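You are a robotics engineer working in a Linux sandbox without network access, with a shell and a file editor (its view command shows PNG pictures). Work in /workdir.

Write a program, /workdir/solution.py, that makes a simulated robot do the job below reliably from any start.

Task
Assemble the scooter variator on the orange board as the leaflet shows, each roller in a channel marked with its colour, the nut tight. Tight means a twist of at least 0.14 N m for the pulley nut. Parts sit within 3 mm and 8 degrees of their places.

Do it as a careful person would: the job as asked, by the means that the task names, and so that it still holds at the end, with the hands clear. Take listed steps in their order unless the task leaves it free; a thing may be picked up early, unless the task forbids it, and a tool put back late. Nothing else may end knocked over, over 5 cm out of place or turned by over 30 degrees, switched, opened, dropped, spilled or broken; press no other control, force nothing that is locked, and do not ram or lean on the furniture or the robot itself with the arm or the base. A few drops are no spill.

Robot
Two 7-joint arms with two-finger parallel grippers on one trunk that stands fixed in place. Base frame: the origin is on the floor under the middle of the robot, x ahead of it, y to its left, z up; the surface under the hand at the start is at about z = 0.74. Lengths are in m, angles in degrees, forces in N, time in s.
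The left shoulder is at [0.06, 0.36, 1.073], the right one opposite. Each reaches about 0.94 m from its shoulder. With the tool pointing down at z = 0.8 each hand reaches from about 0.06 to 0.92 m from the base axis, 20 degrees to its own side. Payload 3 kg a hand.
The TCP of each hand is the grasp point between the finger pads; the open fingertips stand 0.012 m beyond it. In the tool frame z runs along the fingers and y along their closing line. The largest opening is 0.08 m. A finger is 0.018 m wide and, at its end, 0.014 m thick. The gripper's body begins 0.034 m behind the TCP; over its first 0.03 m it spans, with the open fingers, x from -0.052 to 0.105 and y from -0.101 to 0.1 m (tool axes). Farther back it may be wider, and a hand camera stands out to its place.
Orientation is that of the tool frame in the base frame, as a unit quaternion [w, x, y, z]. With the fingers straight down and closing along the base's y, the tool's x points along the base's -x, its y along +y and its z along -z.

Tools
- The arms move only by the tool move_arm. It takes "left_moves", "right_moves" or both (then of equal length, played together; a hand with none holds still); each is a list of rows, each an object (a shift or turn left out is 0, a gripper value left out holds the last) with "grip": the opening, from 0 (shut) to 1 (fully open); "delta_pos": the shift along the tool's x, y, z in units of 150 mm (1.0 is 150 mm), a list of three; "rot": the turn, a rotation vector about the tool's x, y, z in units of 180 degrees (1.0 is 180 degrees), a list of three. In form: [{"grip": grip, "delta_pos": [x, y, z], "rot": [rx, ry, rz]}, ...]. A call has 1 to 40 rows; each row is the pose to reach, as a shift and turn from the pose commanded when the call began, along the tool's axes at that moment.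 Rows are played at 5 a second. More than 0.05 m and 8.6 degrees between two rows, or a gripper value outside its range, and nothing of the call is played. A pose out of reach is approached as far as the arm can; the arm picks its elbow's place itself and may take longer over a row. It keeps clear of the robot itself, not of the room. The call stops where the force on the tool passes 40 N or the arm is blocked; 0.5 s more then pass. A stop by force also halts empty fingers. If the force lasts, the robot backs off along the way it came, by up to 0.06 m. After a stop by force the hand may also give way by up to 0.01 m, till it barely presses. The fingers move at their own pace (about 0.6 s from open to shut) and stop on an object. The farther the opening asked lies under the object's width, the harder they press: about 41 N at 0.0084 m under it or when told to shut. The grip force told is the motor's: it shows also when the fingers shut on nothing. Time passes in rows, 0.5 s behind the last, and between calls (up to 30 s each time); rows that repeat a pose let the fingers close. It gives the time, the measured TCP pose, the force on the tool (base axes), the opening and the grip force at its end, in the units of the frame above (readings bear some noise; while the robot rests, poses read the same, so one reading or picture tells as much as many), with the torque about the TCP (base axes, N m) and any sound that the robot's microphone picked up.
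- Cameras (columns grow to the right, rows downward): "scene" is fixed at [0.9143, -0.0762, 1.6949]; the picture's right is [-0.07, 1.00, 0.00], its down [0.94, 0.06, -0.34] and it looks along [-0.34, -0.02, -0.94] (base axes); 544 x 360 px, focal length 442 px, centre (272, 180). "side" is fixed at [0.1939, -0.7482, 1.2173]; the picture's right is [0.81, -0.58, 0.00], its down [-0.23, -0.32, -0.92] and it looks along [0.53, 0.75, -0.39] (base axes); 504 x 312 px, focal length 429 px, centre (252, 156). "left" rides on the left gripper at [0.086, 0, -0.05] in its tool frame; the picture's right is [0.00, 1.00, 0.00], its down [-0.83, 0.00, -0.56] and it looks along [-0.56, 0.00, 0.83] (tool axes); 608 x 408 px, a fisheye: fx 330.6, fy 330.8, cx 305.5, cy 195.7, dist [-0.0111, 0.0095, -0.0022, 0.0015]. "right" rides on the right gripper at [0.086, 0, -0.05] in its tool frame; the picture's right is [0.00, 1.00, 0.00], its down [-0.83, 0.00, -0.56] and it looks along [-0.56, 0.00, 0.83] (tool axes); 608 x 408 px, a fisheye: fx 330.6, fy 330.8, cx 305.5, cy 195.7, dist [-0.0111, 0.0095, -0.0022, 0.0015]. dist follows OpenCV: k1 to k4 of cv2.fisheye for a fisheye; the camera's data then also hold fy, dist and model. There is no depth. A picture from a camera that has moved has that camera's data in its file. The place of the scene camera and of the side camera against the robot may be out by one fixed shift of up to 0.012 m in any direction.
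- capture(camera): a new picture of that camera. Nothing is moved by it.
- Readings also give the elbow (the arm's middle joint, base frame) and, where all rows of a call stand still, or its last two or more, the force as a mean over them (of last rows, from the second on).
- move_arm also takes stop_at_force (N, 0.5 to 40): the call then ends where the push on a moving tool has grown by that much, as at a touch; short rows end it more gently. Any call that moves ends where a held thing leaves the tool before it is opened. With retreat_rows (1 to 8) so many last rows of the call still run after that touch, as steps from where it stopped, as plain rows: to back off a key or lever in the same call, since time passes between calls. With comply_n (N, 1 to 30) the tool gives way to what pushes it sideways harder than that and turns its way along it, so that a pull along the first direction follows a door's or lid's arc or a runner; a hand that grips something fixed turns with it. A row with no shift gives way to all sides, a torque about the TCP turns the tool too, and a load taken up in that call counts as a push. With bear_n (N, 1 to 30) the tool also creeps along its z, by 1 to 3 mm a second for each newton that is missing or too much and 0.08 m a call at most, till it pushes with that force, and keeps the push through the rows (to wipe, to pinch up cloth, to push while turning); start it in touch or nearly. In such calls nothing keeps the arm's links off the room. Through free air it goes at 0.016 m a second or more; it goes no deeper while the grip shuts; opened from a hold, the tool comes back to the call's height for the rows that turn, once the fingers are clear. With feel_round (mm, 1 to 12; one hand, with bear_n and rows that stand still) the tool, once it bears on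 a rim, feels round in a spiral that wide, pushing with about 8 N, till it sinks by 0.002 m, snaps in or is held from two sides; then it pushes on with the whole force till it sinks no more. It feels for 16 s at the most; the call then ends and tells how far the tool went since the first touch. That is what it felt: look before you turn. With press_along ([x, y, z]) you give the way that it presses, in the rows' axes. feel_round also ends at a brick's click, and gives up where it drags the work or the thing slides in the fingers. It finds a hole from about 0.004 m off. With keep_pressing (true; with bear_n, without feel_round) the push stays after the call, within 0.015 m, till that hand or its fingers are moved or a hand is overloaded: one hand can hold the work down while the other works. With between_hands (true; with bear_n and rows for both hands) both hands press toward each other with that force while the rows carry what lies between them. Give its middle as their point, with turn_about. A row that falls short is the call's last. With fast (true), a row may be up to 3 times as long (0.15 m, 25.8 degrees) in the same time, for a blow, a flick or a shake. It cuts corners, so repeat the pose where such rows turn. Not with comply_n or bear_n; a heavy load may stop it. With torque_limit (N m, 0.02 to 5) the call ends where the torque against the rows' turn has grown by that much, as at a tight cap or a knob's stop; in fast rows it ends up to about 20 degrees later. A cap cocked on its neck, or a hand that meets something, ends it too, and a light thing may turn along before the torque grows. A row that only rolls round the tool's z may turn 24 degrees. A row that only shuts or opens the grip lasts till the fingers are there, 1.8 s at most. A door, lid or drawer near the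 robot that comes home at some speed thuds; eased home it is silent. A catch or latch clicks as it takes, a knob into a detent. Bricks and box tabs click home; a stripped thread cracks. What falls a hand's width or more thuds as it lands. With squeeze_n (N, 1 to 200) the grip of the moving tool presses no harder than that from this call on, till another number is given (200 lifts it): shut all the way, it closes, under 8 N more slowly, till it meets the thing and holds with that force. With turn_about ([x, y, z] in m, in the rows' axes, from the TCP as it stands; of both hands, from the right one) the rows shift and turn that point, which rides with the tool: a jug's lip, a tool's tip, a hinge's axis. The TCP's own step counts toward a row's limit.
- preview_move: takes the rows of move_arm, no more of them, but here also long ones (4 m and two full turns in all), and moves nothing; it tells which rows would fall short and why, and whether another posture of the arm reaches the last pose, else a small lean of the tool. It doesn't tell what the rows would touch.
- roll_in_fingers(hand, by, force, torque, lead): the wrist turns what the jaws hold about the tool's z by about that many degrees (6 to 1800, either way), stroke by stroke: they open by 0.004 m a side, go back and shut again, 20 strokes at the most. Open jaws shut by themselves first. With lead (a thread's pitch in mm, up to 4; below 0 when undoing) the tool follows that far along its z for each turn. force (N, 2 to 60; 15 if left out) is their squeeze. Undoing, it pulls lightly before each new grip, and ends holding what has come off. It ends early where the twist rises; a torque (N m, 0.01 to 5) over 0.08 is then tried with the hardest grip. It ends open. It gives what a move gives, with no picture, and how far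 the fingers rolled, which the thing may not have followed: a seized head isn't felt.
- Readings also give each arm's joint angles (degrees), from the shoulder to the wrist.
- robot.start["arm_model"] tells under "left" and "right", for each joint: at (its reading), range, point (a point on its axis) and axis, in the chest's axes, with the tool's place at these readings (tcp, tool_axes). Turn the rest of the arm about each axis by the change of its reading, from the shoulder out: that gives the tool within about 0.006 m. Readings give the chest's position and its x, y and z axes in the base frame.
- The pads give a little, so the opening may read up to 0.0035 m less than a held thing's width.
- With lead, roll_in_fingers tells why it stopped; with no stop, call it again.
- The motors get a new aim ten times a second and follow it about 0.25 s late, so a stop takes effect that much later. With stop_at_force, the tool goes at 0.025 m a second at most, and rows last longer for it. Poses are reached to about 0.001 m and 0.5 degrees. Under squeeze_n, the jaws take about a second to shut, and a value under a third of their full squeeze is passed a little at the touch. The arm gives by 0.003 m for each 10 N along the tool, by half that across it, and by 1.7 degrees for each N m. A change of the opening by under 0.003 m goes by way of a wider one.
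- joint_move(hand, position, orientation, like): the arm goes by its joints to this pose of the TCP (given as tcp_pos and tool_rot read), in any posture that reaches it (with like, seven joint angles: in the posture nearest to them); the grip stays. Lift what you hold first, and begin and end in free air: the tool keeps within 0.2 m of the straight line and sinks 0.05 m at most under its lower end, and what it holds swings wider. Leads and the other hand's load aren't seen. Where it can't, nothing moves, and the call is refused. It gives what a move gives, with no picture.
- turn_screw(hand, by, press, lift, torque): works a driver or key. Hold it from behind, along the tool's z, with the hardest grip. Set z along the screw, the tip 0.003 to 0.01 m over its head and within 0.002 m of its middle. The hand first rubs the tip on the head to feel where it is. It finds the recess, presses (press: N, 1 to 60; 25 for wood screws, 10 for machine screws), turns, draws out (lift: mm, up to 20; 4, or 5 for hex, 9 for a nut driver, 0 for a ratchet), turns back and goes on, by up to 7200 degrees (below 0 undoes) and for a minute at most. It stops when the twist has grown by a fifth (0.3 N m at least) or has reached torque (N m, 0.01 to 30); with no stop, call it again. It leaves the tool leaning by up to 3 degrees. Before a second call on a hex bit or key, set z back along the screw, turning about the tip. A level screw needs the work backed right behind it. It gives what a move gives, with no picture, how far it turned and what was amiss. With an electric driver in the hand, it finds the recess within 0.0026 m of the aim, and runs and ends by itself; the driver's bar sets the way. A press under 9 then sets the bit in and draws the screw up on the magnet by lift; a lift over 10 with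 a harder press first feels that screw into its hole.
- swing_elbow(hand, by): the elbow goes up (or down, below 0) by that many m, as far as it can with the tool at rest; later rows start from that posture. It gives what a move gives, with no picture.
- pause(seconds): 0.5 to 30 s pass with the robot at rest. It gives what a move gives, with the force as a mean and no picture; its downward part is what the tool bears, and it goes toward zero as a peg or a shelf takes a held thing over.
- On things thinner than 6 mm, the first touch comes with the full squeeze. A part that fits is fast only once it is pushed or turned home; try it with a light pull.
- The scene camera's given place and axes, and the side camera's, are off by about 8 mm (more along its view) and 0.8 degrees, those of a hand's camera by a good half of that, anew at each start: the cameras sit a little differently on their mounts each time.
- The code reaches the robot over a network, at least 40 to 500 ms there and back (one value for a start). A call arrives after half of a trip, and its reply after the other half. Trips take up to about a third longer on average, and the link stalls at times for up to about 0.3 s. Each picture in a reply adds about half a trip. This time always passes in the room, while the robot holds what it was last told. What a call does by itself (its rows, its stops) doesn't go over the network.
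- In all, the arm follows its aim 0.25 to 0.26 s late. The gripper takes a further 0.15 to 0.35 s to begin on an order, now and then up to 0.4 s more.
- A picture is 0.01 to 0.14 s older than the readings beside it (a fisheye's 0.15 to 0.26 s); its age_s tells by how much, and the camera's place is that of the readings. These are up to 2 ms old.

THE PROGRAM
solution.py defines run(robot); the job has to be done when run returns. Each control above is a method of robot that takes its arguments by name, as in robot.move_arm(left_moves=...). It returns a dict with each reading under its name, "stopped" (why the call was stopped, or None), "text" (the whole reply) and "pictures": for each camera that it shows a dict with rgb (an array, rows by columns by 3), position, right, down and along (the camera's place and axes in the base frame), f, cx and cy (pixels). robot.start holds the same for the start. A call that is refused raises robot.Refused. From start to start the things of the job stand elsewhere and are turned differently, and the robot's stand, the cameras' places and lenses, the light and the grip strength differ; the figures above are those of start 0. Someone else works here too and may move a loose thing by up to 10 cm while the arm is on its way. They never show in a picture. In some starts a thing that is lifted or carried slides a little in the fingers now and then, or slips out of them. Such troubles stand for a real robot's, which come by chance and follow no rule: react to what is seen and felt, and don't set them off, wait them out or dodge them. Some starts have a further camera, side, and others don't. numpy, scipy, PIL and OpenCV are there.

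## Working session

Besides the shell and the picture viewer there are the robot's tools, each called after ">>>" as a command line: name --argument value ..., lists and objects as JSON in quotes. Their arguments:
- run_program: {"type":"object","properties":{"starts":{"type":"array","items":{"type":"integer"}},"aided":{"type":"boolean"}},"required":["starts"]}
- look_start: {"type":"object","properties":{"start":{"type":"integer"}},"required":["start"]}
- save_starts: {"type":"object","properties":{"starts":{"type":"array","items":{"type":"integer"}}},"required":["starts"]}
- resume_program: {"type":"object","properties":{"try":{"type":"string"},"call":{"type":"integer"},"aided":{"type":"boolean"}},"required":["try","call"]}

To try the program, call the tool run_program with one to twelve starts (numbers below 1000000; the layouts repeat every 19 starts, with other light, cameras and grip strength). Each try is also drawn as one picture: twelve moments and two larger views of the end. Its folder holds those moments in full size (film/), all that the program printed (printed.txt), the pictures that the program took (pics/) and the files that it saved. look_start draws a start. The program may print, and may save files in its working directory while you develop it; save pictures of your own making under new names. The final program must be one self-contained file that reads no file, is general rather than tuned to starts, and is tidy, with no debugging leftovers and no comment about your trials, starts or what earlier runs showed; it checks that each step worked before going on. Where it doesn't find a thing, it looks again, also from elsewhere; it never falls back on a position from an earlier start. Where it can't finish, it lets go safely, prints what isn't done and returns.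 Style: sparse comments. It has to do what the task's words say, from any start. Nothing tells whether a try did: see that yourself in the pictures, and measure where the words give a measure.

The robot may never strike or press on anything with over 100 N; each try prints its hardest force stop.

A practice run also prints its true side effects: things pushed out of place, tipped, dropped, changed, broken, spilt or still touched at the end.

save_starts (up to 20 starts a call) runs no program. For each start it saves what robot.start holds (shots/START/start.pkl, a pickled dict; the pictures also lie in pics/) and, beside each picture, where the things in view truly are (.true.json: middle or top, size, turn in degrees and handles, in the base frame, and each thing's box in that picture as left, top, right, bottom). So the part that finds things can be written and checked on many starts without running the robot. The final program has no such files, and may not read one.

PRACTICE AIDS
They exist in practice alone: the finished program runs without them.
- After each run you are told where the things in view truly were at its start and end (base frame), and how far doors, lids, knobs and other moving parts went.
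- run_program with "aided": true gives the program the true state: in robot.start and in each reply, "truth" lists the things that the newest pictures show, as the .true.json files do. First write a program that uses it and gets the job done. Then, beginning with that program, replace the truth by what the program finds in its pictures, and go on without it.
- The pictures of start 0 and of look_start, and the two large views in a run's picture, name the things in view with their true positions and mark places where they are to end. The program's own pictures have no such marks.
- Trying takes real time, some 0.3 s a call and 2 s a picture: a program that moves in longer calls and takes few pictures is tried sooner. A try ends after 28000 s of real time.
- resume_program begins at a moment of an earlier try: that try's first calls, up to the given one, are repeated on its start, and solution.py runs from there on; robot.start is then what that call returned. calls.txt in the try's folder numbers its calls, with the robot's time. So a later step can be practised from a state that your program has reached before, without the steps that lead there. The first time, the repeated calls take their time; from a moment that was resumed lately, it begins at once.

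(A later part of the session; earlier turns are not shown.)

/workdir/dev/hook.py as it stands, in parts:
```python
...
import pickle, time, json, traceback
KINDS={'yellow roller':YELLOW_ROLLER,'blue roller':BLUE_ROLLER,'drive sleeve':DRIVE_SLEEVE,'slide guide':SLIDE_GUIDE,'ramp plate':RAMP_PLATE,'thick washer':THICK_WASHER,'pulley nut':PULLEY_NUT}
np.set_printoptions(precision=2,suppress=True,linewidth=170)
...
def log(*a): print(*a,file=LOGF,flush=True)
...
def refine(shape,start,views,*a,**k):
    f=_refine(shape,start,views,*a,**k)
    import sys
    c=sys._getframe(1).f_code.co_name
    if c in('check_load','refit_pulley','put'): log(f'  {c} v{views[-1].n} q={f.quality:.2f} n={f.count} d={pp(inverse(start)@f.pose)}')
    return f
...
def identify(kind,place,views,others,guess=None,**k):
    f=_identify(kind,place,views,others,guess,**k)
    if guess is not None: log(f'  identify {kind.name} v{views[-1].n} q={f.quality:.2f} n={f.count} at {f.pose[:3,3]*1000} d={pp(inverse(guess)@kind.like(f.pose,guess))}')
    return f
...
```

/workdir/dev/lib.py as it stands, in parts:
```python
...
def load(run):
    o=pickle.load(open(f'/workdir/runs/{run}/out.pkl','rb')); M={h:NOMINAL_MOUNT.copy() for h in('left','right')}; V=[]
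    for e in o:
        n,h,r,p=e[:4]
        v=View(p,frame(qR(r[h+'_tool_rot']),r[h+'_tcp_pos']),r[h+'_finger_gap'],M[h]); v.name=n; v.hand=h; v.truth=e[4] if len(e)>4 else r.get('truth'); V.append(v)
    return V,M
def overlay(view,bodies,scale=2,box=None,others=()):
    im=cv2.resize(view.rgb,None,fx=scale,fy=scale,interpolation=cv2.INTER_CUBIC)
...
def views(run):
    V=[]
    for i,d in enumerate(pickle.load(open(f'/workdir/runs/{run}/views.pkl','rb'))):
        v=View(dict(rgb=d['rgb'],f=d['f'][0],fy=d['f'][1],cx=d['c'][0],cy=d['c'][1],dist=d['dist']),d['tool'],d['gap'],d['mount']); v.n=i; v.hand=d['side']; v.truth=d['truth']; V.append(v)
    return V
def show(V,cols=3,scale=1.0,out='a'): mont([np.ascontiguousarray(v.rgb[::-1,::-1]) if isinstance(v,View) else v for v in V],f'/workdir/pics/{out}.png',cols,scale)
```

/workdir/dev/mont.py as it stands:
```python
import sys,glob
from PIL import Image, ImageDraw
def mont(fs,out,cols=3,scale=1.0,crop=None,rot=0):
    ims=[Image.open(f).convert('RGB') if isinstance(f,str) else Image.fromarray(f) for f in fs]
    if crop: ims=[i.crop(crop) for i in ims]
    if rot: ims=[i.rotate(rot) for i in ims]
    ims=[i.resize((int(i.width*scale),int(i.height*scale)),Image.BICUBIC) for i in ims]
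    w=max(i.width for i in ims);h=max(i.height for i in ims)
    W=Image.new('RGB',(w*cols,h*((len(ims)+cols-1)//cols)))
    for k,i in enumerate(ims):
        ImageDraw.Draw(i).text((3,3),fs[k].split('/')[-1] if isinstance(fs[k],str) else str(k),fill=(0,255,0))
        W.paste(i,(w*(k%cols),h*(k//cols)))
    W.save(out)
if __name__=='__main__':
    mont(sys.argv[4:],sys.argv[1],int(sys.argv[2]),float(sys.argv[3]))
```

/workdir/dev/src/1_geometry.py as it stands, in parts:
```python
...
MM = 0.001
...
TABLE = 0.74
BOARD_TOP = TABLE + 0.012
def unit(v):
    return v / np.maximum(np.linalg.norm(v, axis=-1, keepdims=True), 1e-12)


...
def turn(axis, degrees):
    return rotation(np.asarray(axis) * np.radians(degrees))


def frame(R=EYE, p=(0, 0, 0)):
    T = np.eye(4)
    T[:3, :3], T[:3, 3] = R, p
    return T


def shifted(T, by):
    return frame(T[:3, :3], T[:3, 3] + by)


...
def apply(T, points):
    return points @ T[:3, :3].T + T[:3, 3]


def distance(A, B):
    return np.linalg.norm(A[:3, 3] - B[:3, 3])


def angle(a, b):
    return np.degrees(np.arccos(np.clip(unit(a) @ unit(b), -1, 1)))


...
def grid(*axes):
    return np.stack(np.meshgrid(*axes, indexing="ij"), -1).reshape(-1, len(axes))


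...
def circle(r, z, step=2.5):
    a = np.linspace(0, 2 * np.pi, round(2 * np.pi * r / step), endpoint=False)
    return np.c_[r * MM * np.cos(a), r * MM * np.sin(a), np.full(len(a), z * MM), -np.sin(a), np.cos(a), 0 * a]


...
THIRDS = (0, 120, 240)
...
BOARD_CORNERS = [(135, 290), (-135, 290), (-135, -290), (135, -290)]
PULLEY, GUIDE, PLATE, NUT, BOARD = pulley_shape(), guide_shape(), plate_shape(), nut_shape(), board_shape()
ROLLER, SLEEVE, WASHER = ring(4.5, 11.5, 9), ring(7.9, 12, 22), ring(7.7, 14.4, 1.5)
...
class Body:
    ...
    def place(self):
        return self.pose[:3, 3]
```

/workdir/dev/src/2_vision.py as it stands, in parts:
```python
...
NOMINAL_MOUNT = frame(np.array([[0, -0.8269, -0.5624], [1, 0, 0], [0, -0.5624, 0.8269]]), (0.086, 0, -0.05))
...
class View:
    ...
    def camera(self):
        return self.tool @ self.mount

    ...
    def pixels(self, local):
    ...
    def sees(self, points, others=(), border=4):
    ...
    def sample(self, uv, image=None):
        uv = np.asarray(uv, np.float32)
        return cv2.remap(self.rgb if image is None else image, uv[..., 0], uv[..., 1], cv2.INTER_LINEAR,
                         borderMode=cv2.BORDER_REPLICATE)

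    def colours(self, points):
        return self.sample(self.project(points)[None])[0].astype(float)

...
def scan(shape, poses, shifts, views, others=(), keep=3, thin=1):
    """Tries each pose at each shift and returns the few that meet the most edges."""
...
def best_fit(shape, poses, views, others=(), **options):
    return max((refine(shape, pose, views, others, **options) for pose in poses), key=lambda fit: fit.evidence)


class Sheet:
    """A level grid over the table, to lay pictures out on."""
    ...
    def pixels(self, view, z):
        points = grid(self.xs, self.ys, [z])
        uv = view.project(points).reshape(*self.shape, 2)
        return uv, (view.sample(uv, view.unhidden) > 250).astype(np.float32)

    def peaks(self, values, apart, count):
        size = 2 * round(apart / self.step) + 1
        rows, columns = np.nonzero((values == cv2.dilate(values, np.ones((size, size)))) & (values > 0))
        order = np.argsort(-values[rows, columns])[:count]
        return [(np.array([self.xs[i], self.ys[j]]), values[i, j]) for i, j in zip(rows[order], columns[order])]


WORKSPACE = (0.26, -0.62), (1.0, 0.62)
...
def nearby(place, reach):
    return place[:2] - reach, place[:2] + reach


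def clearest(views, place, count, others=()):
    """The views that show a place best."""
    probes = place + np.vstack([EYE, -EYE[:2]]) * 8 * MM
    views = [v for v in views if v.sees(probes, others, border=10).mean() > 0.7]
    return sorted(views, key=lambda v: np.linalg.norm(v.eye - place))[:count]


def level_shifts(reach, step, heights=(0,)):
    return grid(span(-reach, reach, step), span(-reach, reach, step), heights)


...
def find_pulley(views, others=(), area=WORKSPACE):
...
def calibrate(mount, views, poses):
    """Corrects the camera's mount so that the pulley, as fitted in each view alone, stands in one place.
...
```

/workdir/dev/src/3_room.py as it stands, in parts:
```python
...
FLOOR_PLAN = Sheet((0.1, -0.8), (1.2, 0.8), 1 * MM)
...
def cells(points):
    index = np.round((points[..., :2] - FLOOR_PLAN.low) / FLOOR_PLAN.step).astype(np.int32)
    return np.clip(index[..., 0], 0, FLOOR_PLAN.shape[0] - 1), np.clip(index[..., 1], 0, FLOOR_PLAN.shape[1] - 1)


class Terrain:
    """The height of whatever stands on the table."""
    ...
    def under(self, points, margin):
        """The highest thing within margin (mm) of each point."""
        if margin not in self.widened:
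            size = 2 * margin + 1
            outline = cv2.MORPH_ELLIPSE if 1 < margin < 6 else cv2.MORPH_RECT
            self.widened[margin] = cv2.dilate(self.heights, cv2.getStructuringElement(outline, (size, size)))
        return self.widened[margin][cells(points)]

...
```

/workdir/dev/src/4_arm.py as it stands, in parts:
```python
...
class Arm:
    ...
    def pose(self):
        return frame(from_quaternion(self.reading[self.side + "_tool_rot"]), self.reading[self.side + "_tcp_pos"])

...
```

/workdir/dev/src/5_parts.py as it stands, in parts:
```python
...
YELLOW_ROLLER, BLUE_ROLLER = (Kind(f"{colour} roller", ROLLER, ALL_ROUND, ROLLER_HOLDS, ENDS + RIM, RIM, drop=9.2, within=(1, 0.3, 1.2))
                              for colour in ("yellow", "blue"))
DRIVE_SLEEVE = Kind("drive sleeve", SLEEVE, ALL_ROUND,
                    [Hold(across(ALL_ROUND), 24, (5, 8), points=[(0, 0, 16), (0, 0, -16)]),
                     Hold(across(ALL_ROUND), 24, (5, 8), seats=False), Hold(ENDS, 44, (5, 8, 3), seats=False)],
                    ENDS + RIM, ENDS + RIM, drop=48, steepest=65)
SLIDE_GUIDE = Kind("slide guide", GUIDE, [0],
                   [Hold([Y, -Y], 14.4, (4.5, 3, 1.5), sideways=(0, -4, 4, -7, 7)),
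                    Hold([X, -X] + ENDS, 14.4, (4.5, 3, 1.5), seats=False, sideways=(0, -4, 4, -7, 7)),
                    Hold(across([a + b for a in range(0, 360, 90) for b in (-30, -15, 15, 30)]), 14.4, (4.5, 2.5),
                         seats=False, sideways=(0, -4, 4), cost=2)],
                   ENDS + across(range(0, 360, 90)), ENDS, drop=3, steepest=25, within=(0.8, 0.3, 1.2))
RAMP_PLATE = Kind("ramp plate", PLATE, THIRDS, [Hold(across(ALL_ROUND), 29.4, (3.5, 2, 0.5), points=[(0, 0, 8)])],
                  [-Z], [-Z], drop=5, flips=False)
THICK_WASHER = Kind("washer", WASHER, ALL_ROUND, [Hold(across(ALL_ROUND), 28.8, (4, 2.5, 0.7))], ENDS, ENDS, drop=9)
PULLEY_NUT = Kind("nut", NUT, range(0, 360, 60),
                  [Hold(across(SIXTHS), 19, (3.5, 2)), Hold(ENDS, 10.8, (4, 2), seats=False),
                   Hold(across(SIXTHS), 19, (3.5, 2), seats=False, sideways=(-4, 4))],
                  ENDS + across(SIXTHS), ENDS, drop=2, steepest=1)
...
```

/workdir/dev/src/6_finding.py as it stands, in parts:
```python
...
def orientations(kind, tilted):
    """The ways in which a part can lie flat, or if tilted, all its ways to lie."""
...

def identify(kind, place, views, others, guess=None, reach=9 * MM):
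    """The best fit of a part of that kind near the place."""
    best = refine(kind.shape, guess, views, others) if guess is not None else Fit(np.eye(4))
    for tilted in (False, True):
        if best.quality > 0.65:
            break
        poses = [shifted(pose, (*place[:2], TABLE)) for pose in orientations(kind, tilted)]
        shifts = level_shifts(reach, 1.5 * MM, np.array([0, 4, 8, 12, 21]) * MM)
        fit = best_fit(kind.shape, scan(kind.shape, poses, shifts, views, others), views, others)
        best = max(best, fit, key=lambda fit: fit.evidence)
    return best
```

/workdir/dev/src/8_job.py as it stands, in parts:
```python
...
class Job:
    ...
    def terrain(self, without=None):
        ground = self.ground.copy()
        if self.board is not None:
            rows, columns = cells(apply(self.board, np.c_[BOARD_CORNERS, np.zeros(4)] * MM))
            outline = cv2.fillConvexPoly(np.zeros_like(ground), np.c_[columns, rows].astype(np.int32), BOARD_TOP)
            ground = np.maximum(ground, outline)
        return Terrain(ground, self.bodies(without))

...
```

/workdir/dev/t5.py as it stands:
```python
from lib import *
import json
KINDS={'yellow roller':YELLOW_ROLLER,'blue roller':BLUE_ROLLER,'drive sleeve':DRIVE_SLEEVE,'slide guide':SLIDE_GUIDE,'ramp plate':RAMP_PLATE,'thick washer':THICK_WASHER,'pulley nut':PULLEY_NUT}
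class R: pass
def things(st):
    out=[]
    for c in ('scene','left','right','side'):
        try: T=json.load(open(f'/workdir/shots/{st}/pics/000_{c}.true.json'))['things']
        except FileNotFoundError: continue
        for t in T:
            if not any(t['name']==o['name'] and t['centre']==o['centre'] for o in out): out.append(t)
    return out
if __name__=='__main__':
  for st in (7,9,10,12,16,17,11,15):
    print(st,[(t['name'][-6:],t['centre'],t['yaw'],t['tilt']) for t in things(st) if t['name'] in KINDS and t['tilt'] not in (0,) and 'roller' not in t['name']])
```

View /workdir/pics/a.png

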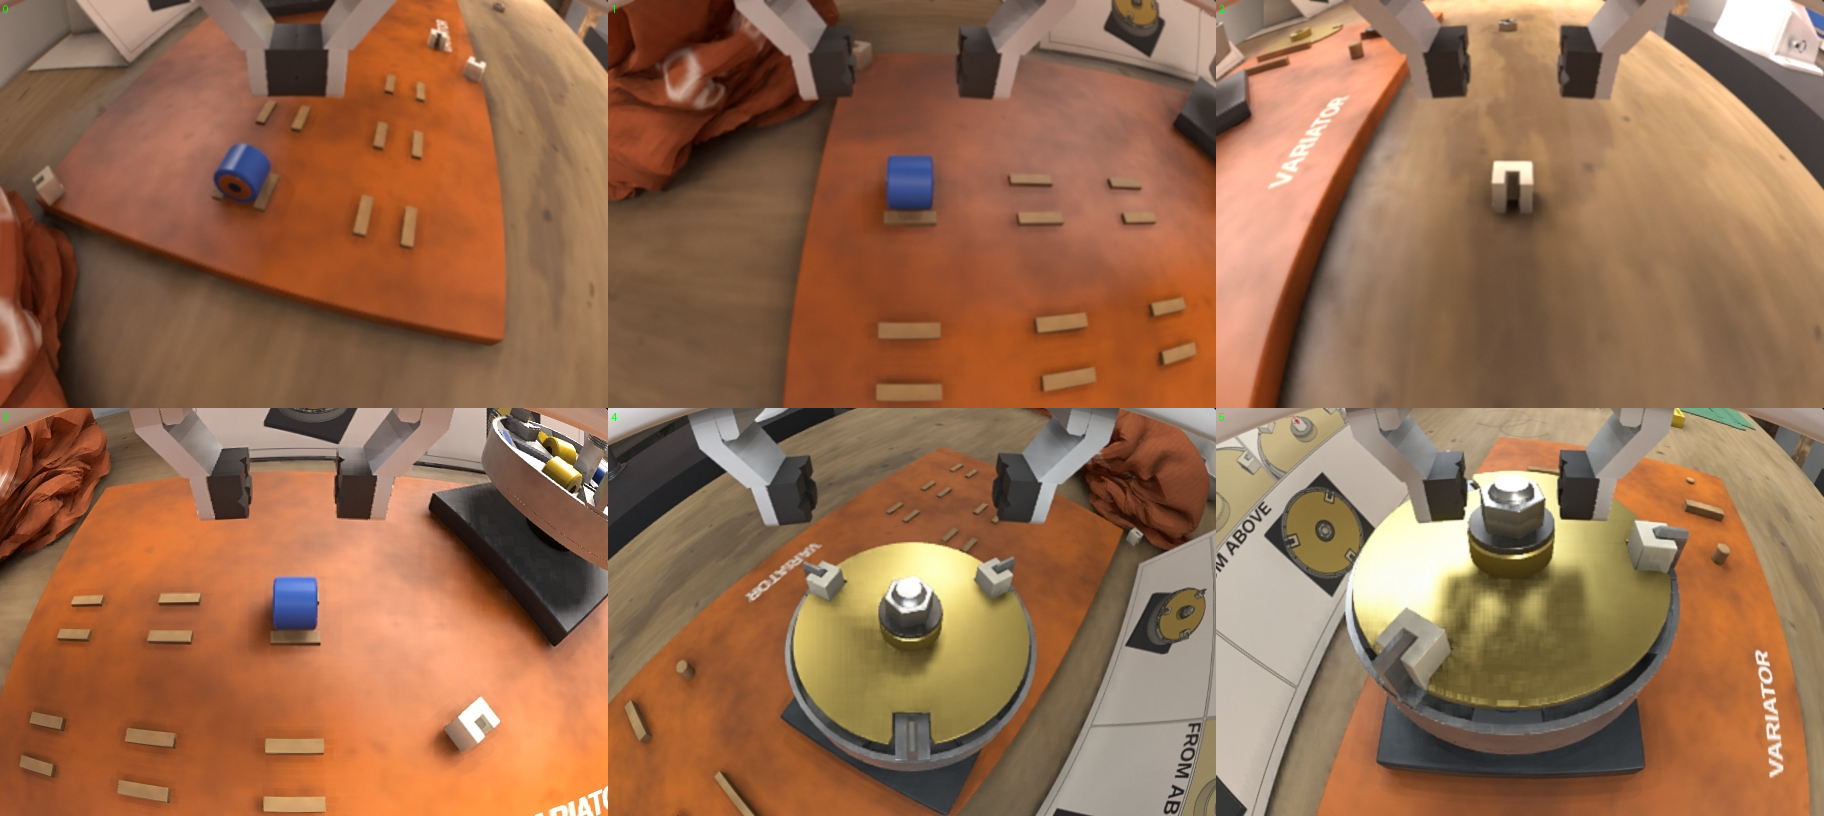

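```bash
cd /workdir/dev; head -3 ../runs/016_start6/log.txt; cat > t7.py <<'E'
from lib import *
V=views('016_start6')
g=frame(turn(Z,86+90),(.475,0,.7475)); r=frame(turn(X,90),(.687,.198,.763))
for i in (42,43,58,59): print(i,V[i].hand,V[i].tool[:3,3],V[i].mount[:3,3]*1000)
show([overlay(V[i],[Body(ROLLER,r)],3,40) for i in (42,43)]+[overlay(V[i],[Body(GUIDE,g)],3,40) for i in (58,59)],4,1)
for vs in ([42],[43],[42,43]): f=identify(BLUE_ROLLER,r[:3,3],[V[i] for i in vs],[],r); print(f.quality,f.pose[:3,3])
for vs in ([58],[59],[58,59]): f=identify(SLIDE_GUIDE,g[:3,3],[V[i] for i in vs],[],g); print(f.quality,f.pose[:3,3])
E
python3 t7.py
```

```text
13 parts
left [np.float64(0.68), np.float64(0.63), np.float64(0.17), np.float64(0.66)] 51.638842656572535 [746.6 -96.3 778.5] r[-8.6 -9.5 78.2]
right [np.float64(0.74), np.float64(0.74), np.float64(0.73), np.float64(0.77)] 0.5061182381061542 [741.1 -85.6 752. ] r[ -0.1  -0.1 128.9]
42 left [0.66 0.21 0.83] [ 28.99 121.66 -60.67]
43 left [0.69 0.2  0.82] [ 28.99 121.66 -60.67]
58 left [ 0.45 -0.01  0.82] [ 28.99 121.66 -60.67]
59 left [0.47 0.   0.8 ] [ 28.99 121.66 -60.67]
0.26013861677850686 [0.69 0.19 0.77]
0.4983013170507494 [0.7  0.19 0.75]
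0.2671983238852364 [0.69 0.2  0.76]
0.06736173901692363 [ 0.47 -0.01  0.76]
0.11087336223883348 [ 0.47 -0.    0.77]
0.05661701507502656 [0.48 0.01 0.76]
```

View /workdir/pics/a.png

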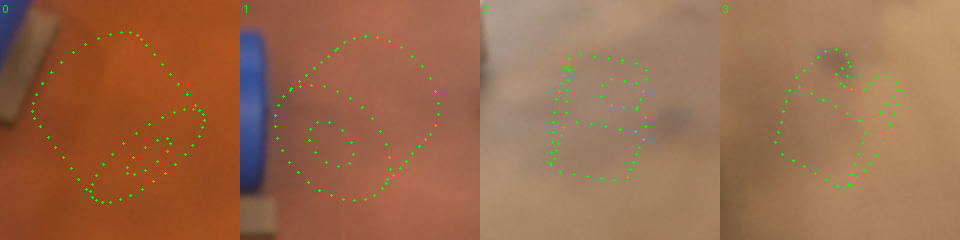

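```bash
cd /workdir
cat >> dev/src/3_room.py <<'E'


def stereo_points(left, right):
    """The points that two views from side by side show."""
    across = unit(right.eye - left.eye)
    down = unit(np.cross(left.camera[:3, 2], across))
    focal, widest = 220, 112
    v, u = np.mgrid[-180:200, -330 - widest:330]
    rays = np.dstack([u / focal, v / focal, np.ones(u.shape)]) @ np.array([across, down, np.cross(across, down)])
    images, masks = [], []
    for view in (left, right):
        uv = view.pixels(rays @ view.camera[:3, :3])
        images.append(view.sample(uv, cv2.GaussianBlur(view.rgb, (0, 0), 0.8)))
        masks.append(cv2.erode(view.sample(uv, view.unhidden), np.ones((9, 9))) > 250)
    matcher = cv2.StereoSGBM_create(16, widest - 16, 5, P1=600, P2=4800, disp12MaxDiff=1, uniquenessRatio=12,
                                    speckleWindowSize=300, speckleRange=1, mode=cv2.STEREO_SGBM_MODE_HH)
    disparity = matcher.compute(*images) / 16
    match = np.clip(np.arange(u.shape[1]) - disparity.astype(int), 0, u.shape[1] - 1)
    good = (disparity > 17) & masks[0] & np.take_along_axis(masks[1], match, 1)
    return left.eye + rays[good] * (np.linalg.norm(right.eye - left.eye) * focal / disparity[good, None])


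def background(pairs):
    """The heights of the bulky things on the table."""
    coarse = 8
    heights = np.full(-(-np.array(FLOOR_PLAN.shape) // coarse), TABLE, np.float32)
    for pair in pairs:
        points = stereo_points(*pair)
        points = points[(points[:, 2] > TABLE + 0.02) & (points[:, 2] < 1.04)]
        rows, columns = (index // coarse for index in cells(points))
        top, count = np.zeros_like(heights), np.zeros_like(heights)
        np.maximum.at(top, (rows, columns), points[:, 2])
        np.add.at(count, (rows, columns), 1)
        heights = np.maximum(heights, cv2.medianBlur(top * (count > 2), 3))
    heights = cv2.morphologyEx(heights, cv2.MORPH_CLOSE, np.ones((3, 3)))
    return np.kron(heights, np.ones((coarse, coarse), np.float32))[:FLOOR_PLAN.shape[0], :FLOOR_PLAN.shape[1]]
E
cat > dev/t9.py <<'E'
from lib import *
from t5 import things
ims=[]
for st in (1,2,3,4,6,8):
    V=views(f'016_start{st}')[:22]
    if st==6:
        for v in V[:11]: v.mount=NOMINAL_MOUNT
    t=time.time()
    pairs=[(V[1],V[2]),(V[3],V[4]),(V[13],V[12]),(V[15],V[14])]
    pairs=[(a,b) if (b.eye-a.eye)@a.camera[:3,0]>0 else (b,a) for a,b in pairs]
    H=background(pairs); print(time.time()-t)
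    im=cv2.applyColorMap((np.clip((H-TABLE)/.28,0,1)**.6*255).astype(np.uint8),cv2.COLORMAP_TURBO)[...,::-1].copy()
    for t in things(st):
        r,c=cells(np.array(t['centre'])); cv2.circle(im,(int(c),int(r)),6,(255,255,255),2)
    ims.append(np.ascontiguousarray(im[::-1,::-1]))
show(ims,3,.38)
E
cd dev; python3 t9.py
```

```text
2.3523223400115967
2.4730963706970215
2.267843008041382
2.9436416625976562
2.306442975997925
2.2341737747192383
```

View /workdir/pics/a.png

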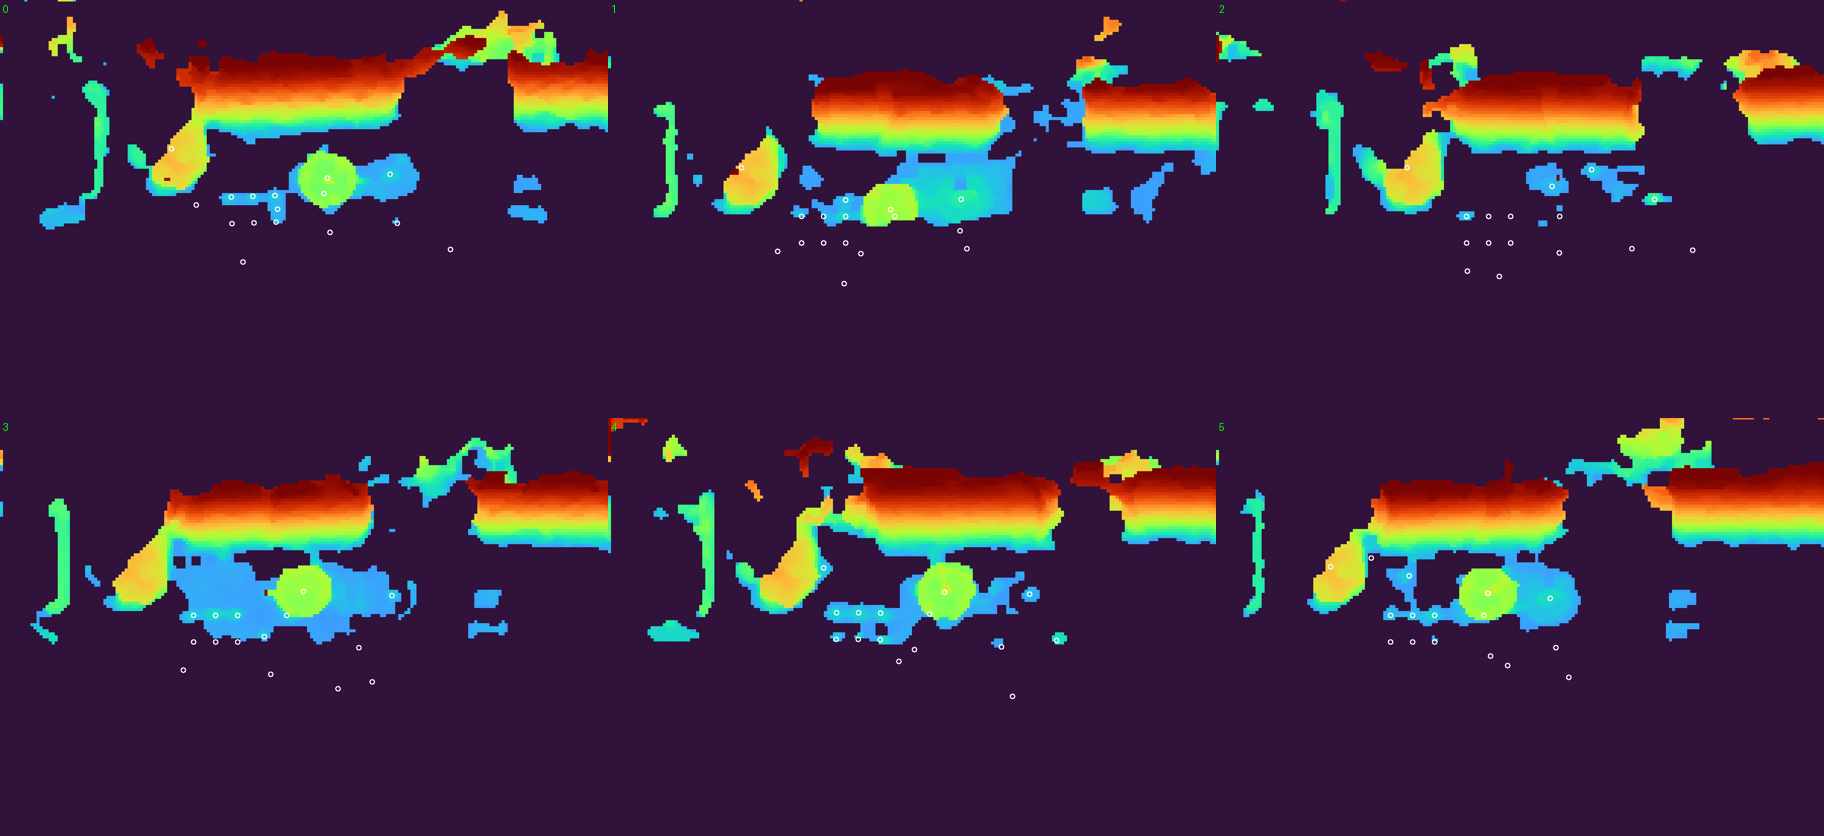

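```bash
cd /workdir; python3 - <<'E'
p='dev/lib.py'; s=open(p).read()
s=s.replace("    return V\ndef show","    last={v.hand:v.mount for v in V}\n    for v in V: v.mount=last[v.hand]\n    return V\ndef show")
open(p,'w').write(s)
p='dev/src/3_room.py'; s=open(p).read()
s=s.replace("points[:, 2] > TABLE + 0.02)","points[:, 2] > TABLE + 0.032)").replace("cv2.MORPH_CLOSE, np.ones((3, 3)))","cv2.MORPH_CLOSE, np.ones((5, 5)))")
open(p,'w').write(s)
E
cat >> dev/src/6_finding.py <<'E'


def find_board(views, others):
    sheet = Sheet(*WORKSPACE, 4 * MM)
    layers = []
    for view in views:
        uv, seen = sheet.pixels(view, BOARD_TOP)
        image = view.sample(uv).astype(np.float32)
        layers.append(np.ma.array((image[..., 0] - image[..., 1]) / (image.sum(2) + 30), mask=seen == 0))
    orange = np.ma.median(np.ma.array(layers), 0).filled(0).astype(np.float32)
    found = []
    for yaw in range(-24, 25, 3):
        u, v = (grid(*[np.arange(-90, 91) * sheet.step / MM] * 2, [0]) @ turn(Z, yaw)).T[:2].reshape(2, 181, 181)
        outside = np.maximum(np.abs(u) - BOARD_CORNERS[0][0], np.abs(v) - BOARD_CORNERS[0][1])
        match = cv2.filter2D(orange, -1, (-np.sign(outside) * (np.abs(outside) < 20)).astype(np.float32))
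        found += [(score, frame(turn(Z, yaw), (*xy, BOARD_TOP))) for xy, score in sheet.peaks(match, 0.1, 1)]
    start = max(found, key=lambda item: item[0])[1]
    return refine(BOARD, start, views, others, widths=(8, 5, 3, 2), spread=np.array([0.01, 0.01, 1e-4, 1e-4, 1e-4, 0.1]))


def spot(views, terrain, area, count):
    """The places where something small stands out from its surroundings in most views, the clearest first."""
    sheet = Sheet(*area, 2 * MM)
    points = grid(sheet.xs, sheet.ys, [BOARD_TOP + 3 * MM])
    layers = []
    for view in views:
        uv, seen = sheet.pixels(view, points[0, 2])
        image = view.sample(uv, cv2.GaussianBlur(view.rgb, (0, 0), 0.7))
        usual = cv2.medianBlur(image, 31).astype(np.float32)
        change = np.log(image + np.float32(15)) - np.log(usual + 15)
        light = change.mean(2)
        contrast = np.hypot(np.linalg.norm(change - light[..., None], axis=2), 0.4 * light)
        rays = view.eye - points
        for height in (0.04, 0.062, 0.075):
            seen *= (terrain.under(points + rays * height / rays[:, 2:], 1) < points[0, 2] + height - 0.012).reshape(sheet.shape)
        weight = seen / np.linalg.norm(rays, axis=1).reshape(sheet.shape) ** 4
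        layers.append((weight, cv2.GaussianBlur(np.minimum(contrast, 0.6) * seen, (0, 0), 2.5)))
    salience = sum(w * np.sqrt(c) for w, c in layers) / (sum(w for w, _ in layers) + 5)
    salience *= (terrain.under(points, 1) < BOARD_TOP + 0.02).reshape(sheet.shape)
    return [(np.append(xy, points[0, 2]),_) for xy, _ in sheet.peaks(salience.astype(np.float32), 0.01, count)]
E
cat > dev/mk.py <<'E'
from lib import *
from t5 import things,KINDS
D={}
for run in ['007_start%d'%s for s in (0,1,3,5,7,9,11,12,15,16,17,29)]:
    V,M=load(run); st=int(run.split('start')[1])
    T=[t for t in V[-1].truth if 'pulley' in t['name'] and 'nut' not in t['name']][0]
    P=None
    for h in M:
        C=[v for v in V if v.hand==h and v.name=='calib']
        fs=[(v,find_pulley([v],area=nearby(np.array(T['centre']),0.15))) for v in C]; fs=[(v,f) for v,f in fs if f.quality>.5]
        if P is None: P=fs[-1][1].pose
        if st==15: fs=[x for x in fs if distance(x[1].pose,fs[-1][1].pose)<.03]
        ps=[min((f.pose@frame(turn(Z,a)) for a in THIRDS),key=lambda p:angle(p[:3,0],P[:3,0])) for v,f in fs]
        M[h][:],P,e=calibrate(M[h],[v for v,f in fs],ps); print(st,h,len(fs),round(e,2))
    tr=things(st%19)
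    D[run]=(dict(M),P,tr)
pickle.dump(D,open('/workdir/dev/cal007.pkl','wb'))
E
cd dev; time python3 mk.py | tr '\n' ';'
cat > data.py <<'E'
from lib import *
from t5 import things,KINDS
def scenes(which=None):
    D=pickle.load(open('/workdir/dev/cal007.pkl','rb'))
    for run,(M0,P,tr) in D.items():
        if which and int(run.split('start')[1]) not in which: continue
        V,M=load(run)
        for h in M: M[h][:]=M0[h]
        yield run,V,P,tr
    for st in (2,4,8):
        if which and st not in which: continue
        V=views(f'016_start{st}')[:22]; tr=things(st); t=[t for t in tr if t['name']=='variator pulley'][0]
        yield f'016_start{st}',V,frame(turn(Z,t['yaw']+270),np.array(t['centre'])-.052*Z),tr
def ground(board,P):
    g=np.full(FLOOR_PLAN.shape,TABLE,np.float32)
    rows, columns = cells(apply(board, np.c_[BOARD_CORNERS, np.zeros(4)] * MM))
    cv2.fillConvexPoly(g, np.c_[columns, rows].astype(np.int32), BOARD_TOP)
    g[int((board[0,3]+.23-.1)*1000):]=1
    return g
E
cat > t9.py <<'E'
from data import *
for run,V,P,tr in scenes():
    t=time.time(); B=find_board(V,[Body(PULLEY,P)]); t1=time.time()-t
    b=[t for t in tr if 'board' in t['name']]
    ter=Terrain(ground(B.pose,P),[Body(PULLEY,P)]); t=time.time()
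    C=spot(V,ter,((.3,-.56),(.96,.56)),150); t2=time.time()-t
    out=[]
    for t in tr:
        if t['name'] in KINDS:
            d=[np.linalg.norm(c[:2]-t['centre'][:2]) for c,_ in C]; k=int(np.argmin(d)); out.append((t['name'].split()[1][:3],k,round(d[k]*1000),C[k][1]))
    print(run,f'{t1:.1f} {t2:.1f} q{B.quality:.2f}',(B.pose[:2,3]-b[0]['centre'][:2])*1000 if b else '',' '.join(f'{a}:{k}/{d}/{s:.2f}' for a,k,d,s in out if k>16 or d>7),len(out))
E
python3 t9.py
```

```text
0 left 4 0.48;0 right 4 0.44;1 left 4 0.23;1 right 4 0.52;3 left 4 0.28;3 right 4 0.66;5 left 4 0.41;5 right 4 0.45;7 left 4 0.46;7 right 4 0.3;9 left 4 0.61;9 right 4 0.55;11 left 4 0.68;11 right 4 0.39;12 left 4 0.54;12 right 4 0.27;15 left 3 0.29;15 right 4 0.4;16 left 4 0.55;16 right 4 0.49;17 left 4 0.37;17 right 4 0.26;29 left 4 0.39;29 right 4 0.35;007_start0 1.2 3.2 q0.59  sle:18/3/0.56 pla:24/1/0.50 was:4/9/0.67 13
007_start1 1.3 3.4 q0.67 [-0.21 -0.65] rol:2/8/0.69 gui:31/2/0.47 gui:32/1/0.47 sle:13/21/0.62 nut:30/2/0.47 13
007_start3 1.3 2.8 q0.67 [-0.42  0.18] gui:42/2/0.45 gui:17/3/0.55 sle:31/5/0.48 pla:39/4/0.46 was:3/8/0.70 nut:40/5/0.46 13
007_start5 1.3 3.2 q0.54 [0.99 0.01] gui:47/2/0.43 gui:17/3/0.58 sle:26/11/0.54 pla:28/7/0.52 13
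007_start7 1.3 3.1 q0.48 [-0.01  0.54] rol:19/4/0.60 rol:2/8/0.72 gui:33/5/0.48 sle:56/4/0.40 pla:43/3/0.45 nut:26/1/0.54 13
007_start9 1.3 2.9 q0.58 [-0.38 -0.2 ] gui:35/3/0.48 sle:31/11/0.49 pla:32/6/0.49 nut:39/5/0.47 13
007_start11 1.3 3.7 q0.44  rol:7/10/0.69 rol:1/9/0.72 gui:20/4/0.60 gui:27/6/0.57 sle:38/15/0.48 pla:47/2/0.45 was:5/9/0.70 13
007_start12 1.3 3.4 q0.55 [-0.61 -0.45] rol:19/4/0.60 rol:17/2/0.61 rol:18/2/0.61 gui:21/5/0.58 sle:78/5/0.36 pla:22/11/0.57 13
007_start15 1.3 3.5 q0.42  rol:20/6/0.57 rol:21/6/0.57 rol:1/8/0.75 gui:64/5/0.39 gui:30/6/0.50 sle:54/21/0.41 pla:19/9/0.57 was:7/9/0.65 13
007_start16 1.3 3.6 q0.48 [0.04 0.6 ] rol:17/5/0.58 gui:33/4/0.48 sle:81/25/0.33 pla:44/7/0.46 13
007_start17 1.3 3.5 q0.58 [0.72 0.16] gui:21/2/0.50 sle:17/3/0.51 pla:12/12/0.53 was:6/8/0.61 nut:55/5/0.42 13
007_start29 1.4 3.3 q0.65 [0.05 1.04] rol:18/3/0.65 rol:7/12/0.68 rol:22/2/0.62 rol:5/8/0.71 rol:20/2/0.62 gui:56/3/0.42 gui:28/6/0.56 sle:24/17/0.61 pla:38/2/0.49 nut:43/3/0.47 13
016_start2 1.8 4.6 q0.70 [-0.2   0.67] rol:1/13/0.73 rol:0/8/0.74 gui:32/5/0.51 sle:71/12/0.34 pla:25/4/0.58 13
016_start4 1.6 5.0 q0.38 [ 0.02 -0.46] gui:24/5/0.52 gui:26/1/0.51 sle:60/13/0.38 pla:20/6/0.56 nut:35/4/0.47 13
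016_start8 1.6 3.9 q0.70 [-0.17 -0.  ] rol:15/8/0.62 gui:18/3/0.58 sle:48/24/0.45 pla:22/6/0.55 13
real	1m41.500s
user	1m36.617s
sys	0m0.290s
```

```bash
cd /workdir; python3 - <<'E'
p='dev/src/6_finding.py'; s=open(p).read()
s=s.replace("return [(np.append(xy, points[0, 2]),_) for","return [np.append(xy, points[0, 2]) for")
a=s.index('def identify'); b=s.index('def find_board')
s=s[:a]+'''def identify(kind, place, views, others, tilted=False, heights=(0, 12), reach=12 * MM):
    """The best fit of a part of that kind near the place, with its underside at one of the heights (mm)."""
    poses = [shifted(pose, (*place[:2], TABLE)) for pose in orientations(kind, tilted)]
    shifts = level_shifts(max(reach, kind.shape.radius), 1.5 * MM, np.array(heights) * MM)
    return best_fit(kind.shape, scan(kind.shape, poses, shifts, views, others, keep=2), views, others)


def colour(body, views, others):
    """The body's usual red, green and blue in the views."""
    points = apply(body.pose, body.shape.sparse_cloud * 0.85)
    seen = [view.colours(points)[view.sees(points, others)] for view in views]
    return np.median(np.vstack(seen), 0) if sum(map(len, seen)) else np.ones(3)


'''+s[b:]
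open(p,'w').write(s)
E
cd dev; cat > t10.py <<'E'
from data import *
import collections
R=[]; tm=collections.Counter()
KS=(YELLOW_ROLLER,SLIDE_GUIDE,PULLEY_NUT,THICK_WASHER,DRIVE_SLEEVE)
print([(k.name,len(orientations(k,False))) for k in KS+(RAMP_PLATE,)])
for run,V,P,tr in scenes([int(a) for a in sys.argv[2:]]):
    B=find_board(V,[Body(PULLEY,P)]); others=[Body(PULLEY,P)]
    ter=Terrain(ground(B.pose,P),[Body(PULLEY,P)])
    C=spot(V,ter,((.3,-.56),(.96,.56)),85)
    for i,c in enumerate(C):
        vs=clearest(V,c,3,others)
        if len(vs)<2: continue
        for k in KS:
            t=time.time(); f=identify(k,c,vs,others,heights=(0,12,21) if k is THICK_WASHER else (0,12)); tm[k.name]+=time.time()-t
            true=[t for t in tr if t['name'] in KINDS and KINDS[t['name']].shape is k.shape and np.linalg.norm(f.pose[:3,3]-t['centre'])<.005]
            near=[t['name'] for t in tr if t['name'] in KINDS and np.linalg.norm(f.pose[:3,3]-t['centre'])<(.06 if 'plate' in t['name'] else .02)]
            if f.quality>.3: R.append((run,i,k.name,f.quality,f.count,f.pose,true[0] if true else None,near,colour(Body(k.shape,f.pose),vs,others),np.linalg.norm(vs[0].eye-c)))
pickle.dump(R,open(sys.argv[1],'wb')); print(tm)
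E
(time python3 t10.py r1.pkl 0 1 3 5 7 9 2 &  python3 t10.py r2.pkl 11 12 15 16 17 29 4 8; wait) 2>&1 | grep -v "^$\|user\|sys"
```

```text
Still running in the background as job /tmp/bash_jobs.1000/e512ba92bb54 (pid 3525).
```

```bash
cat /tmp/bash_jobs.1000/e512ba92bb54/stdout; cd /workdir/dev; cat > t11.py <<'E'
from data import *
R=pickle.load(open('r1.pkl','rb'))+pickle.load(open('r2.pkl','rb'))
runs=sorted({r[0] for r in R})
for name in ('yellow roller','slide guide','nut','washer','drive sleeve'):
    best={}
    for r in R:
        if r[2]==name and r[6]: k=(r[0],tuple(r[6]['centre'])); best[k]=max(best.get(k,r),r,key=lambda r:r[3])
    q=np.sort([r[3] for r in best.values()]); print(name,len(q),'true q',q[:8],np.median(q),'n',np.median([r[4] for r in best.values()]))
    for run in runs:
        for t in things(int(run.split('start')[1])%19):
            if t['name'] in KINDS and KINDS[t['name']].name.replace('blue','yellow')==name and (run,tuple(t['centre'])) not in best: print('   missed',run,t['centre'],t['tilt'])
    F=sorted([r for r in R if r[2]==name and not r[6]],key=lambda r:-r[3])
    print('   false free',[(round(r[3],2),r[4]) for r in F if not r[7]][:10].__repr__().replace('np.float64',''))
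    print('   false on part',[(round(float(r[3]),2),r[4],r[7][0][-6:]) for r in F if r[7]][:8])
    for sub in sorted({r[6]['name'] for r in best.values()}):
        c=np.array([r[8] for r in best.values() if r[6]['name']==sub]); ch=c/c.sum(1,keepdims=True); print('   colour',sub,ch.min(0),ch.max(0),c.mean(1).min().round(),c.mean(1).max().round())
E
python3 t11.py
```

```text
[('yellow roller', 16), ('slide guide', 78), ('nut', 17), ('washer', 1), ('drive sleeve', 27), ('ramp plate', 41)]
Counter({'drive sleeve': 186.42457628250122, 'slide guide': 182.5559310913086, 'yellow roller': 120.93141770362854, 'nut': 115.77819013595581, 'washer': 42.70064449310303})
real	11m48.778s
[('yellow roller', 16), ('slide guide', 78), ('nut', 17), ('washer', 1), ('drive sleeve', 27), ('ramp plate', 41)]
Counter({'drive sleeve': 211.05324506759644, 'slide guide': 209.14371919631958, 'yellow roller': 136.29253554344177, 'nut': 132.4893877506256, 'washer': 48.871328830718994})
yellow roller 87 true q [0.4  0.45 0.46 0.47 0.48 0.48 0.48 0.51] 0.6157394269370231 n 196.0
   missed 007_start15 [0.73, 0.074, 0.763] 90
   missed 007_start16 [0.661, 0.29, 0.763] 90
   missed 016_start4 [0.61, 0.232, 0.763] 90
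   false free [((0.88), 16), ((0.71), 15), ((0.66), 46), ((0.59), 117), ((0.58), 178), ((0.58), 184), ((0.58), 184), ((0.56), 186), ((0.55), 184), ((0.55), 129)]
   false on part [(0.58, 201, 'roller'), (0.55, 198, 'roller'), (0.54, 154, ' guide'), (0.54, 197, 'roller'), (0.52, 170, 'sleeve'), (0.52, 173, 'ey nut'), (0.46, 171, ' guide'), (0.44, 198, ' plate')]
   colour blue roller [0.2  0.27 0.44] [0.26 0.3  0.53] 57.0 113.0
   colour yellow roller [0.47 0.38 0.08] [0.52 0.41 0.14] 69.0 167.0
slide guide 43 true q [0.36 0.45 0.46 0.51 0.51 0.52 0.54 0.54] 0.6771508816791996 n 193.0
   missed 007_start15 [0.769, 0.083, 0.759] 0
   missed 007_start15 [0.882, -0.059, 0.747] 0
   false free [((0.86), 34), ((0.81), 50), ((0.76), 31), ((0.57), 145), ((0.57), 171), ((0.56), 158), ((0.55), 58), ((0.55), 67), ((0.55), 173), ((0.54), 162)]
   false on part [(0.57, 163, 'roller'), (0.56, 189, 'ey nut'), (0.55, 178, 'roller'), (0.55, 163, 'roller'), (0.54, 188, 'ey nut'), (0.53, 177, 'roller'), (0.53, 191, 'roller'), (0.52, 174, 'roller')]
   colour slide guide [0.34 0.32 0.27] [0.41 0.34 0.32] 78.0 242.0
nut 15 true q [0.46 0.51 0.54 0.54 0.55 0.6  0.6  0.61] 0.6090569959176912 n 215.0
   false free [((0.68), 19), ((0.62), 177), ((0.61), 6), ((0.59), 160), ((0.59), 193), ((0.58), 60), ((0.58), 195), ((0.56), 185), ((0.55), 177), ((0.55), 188)]
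   false on part [(0.55, 174, ' guide'), (0.54, 207, ' guide'), (0.53, 198, 'roller'), (0.53, 194, ' guide'), (0.52, 176, ' guide'), (0.52, 218, 'roller'), (0.51, 212, 'roller'), (0.5, 203, 'roller')]
   colour pulley nut [0.35 0.3  0.24] [0.46 0.34 0.32] 58.0 161.0
washer 14 true q [0.54 0.55 0.56 0.56 0.58 0.61 0.66 0.69] 0.6754229176338429 n 260.5
   missed 016_start4 [0.595, -0.145, 0.762] 0
   false free [((0.83), 128), ((0.75), 21), ((0.54), 204), ((0.51), 194), ((0.49), 212), ((0.48), 148), ((0.48), 241), ((0.47), 220), ((0.47), 144), ((0.46), 16)]
   false on part [(0.71, 259, ' plate'), (0.7, 257, ' plate'), (0.69, 263, ' plate'), (0.64, 259, ' plate'), (0.61, 260, ' plate'), (0.59, 260, ' plate'), (0.52, 260, ' plate'), (0.5, 258, ' plate')]
   colour thick washer [0.33 0.32 0.26] [0.42 0.34 0.33] 48.0 144.0
drive sleeve 15 true q [0.39 0.43 0.46 0.49 0.57 0.58 0.58 0.61] 0.606286064295657 n 273.0
   false free [((0.9), 31), ((0.88), 63), ((0.83), 28), ((0.7), 59), ((0.65), 198), ((0.62), 62), ((0.61), 285), ((0.61), 46), ((0.59), 139), ((0.56), 87)]
   false on part [(0.5, 259, 'roller'), (0.5, 173, 'sleeve'), (0.47, 289, 'roller'), (0.47, 217, ' guide'), (0.46, 289, 'roller'), (0.46, 306, 'roller'), (0.46, 277, 'roller'), (0.46, 249, 'roller')]
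   colour drive sleeve [0.36 0.3  0.18] [0.51 0.34 0.32] 59.0 117.0
```

```bash
cd /workdir/dev; cat > t12.py <<'E'
from data import *
R=pickle.load(open('r1.pkl','rb'))+pickle.load(open('r2.pkl','rb'))
S={run:(V,P) for run,V,P,tr in scenes()}
SH={'yellow roller':ROLLER,'slide guide':GUIDE,'nut':NUT,'washer':WASHER,'drive sleeve':SLEEVE}
ims=[]
for name in SH:
    F=sorted([r for r in R if r[2]==name and not r[6] and not r[7] and r[4]>100],key=lambda r:-r[3])[:14]
    for r in F:
        V,P=S[r[0]]; v=clearest(V,r[5][:3,3],1,[Body(PULLEY,P)]) or V; im=overlay(v[0],[Body(SH[name],r[5])],2,30); cv2.putText(im,f'{r[3]:.2f} z{r[5][2,3]*1000-740:.0f}',(20,115),0,.4,(255,255,255)); ims.append(im)
for run,c in (('007_start15',[0.73, 0.074, 0.763]),('007_start16',[0.661, 0.29, 0.763]),('016_start4',[0.61, 0.232, 0.763]),('016_start4',[0.595, -0.145, 0.762]),('007_start15',[0.882, -0.059, 0.747])):
    V,P=S[run]
    for v in clearest(V,np.array(c),3,[Body(PULLEY,P)])[:3]: ims.append(overlay(v,[Body(WASHER,frame(p=c))],2,30))
show(ims[:84],14,1)
E
python3 t12.py
```

```text
(no output)
```

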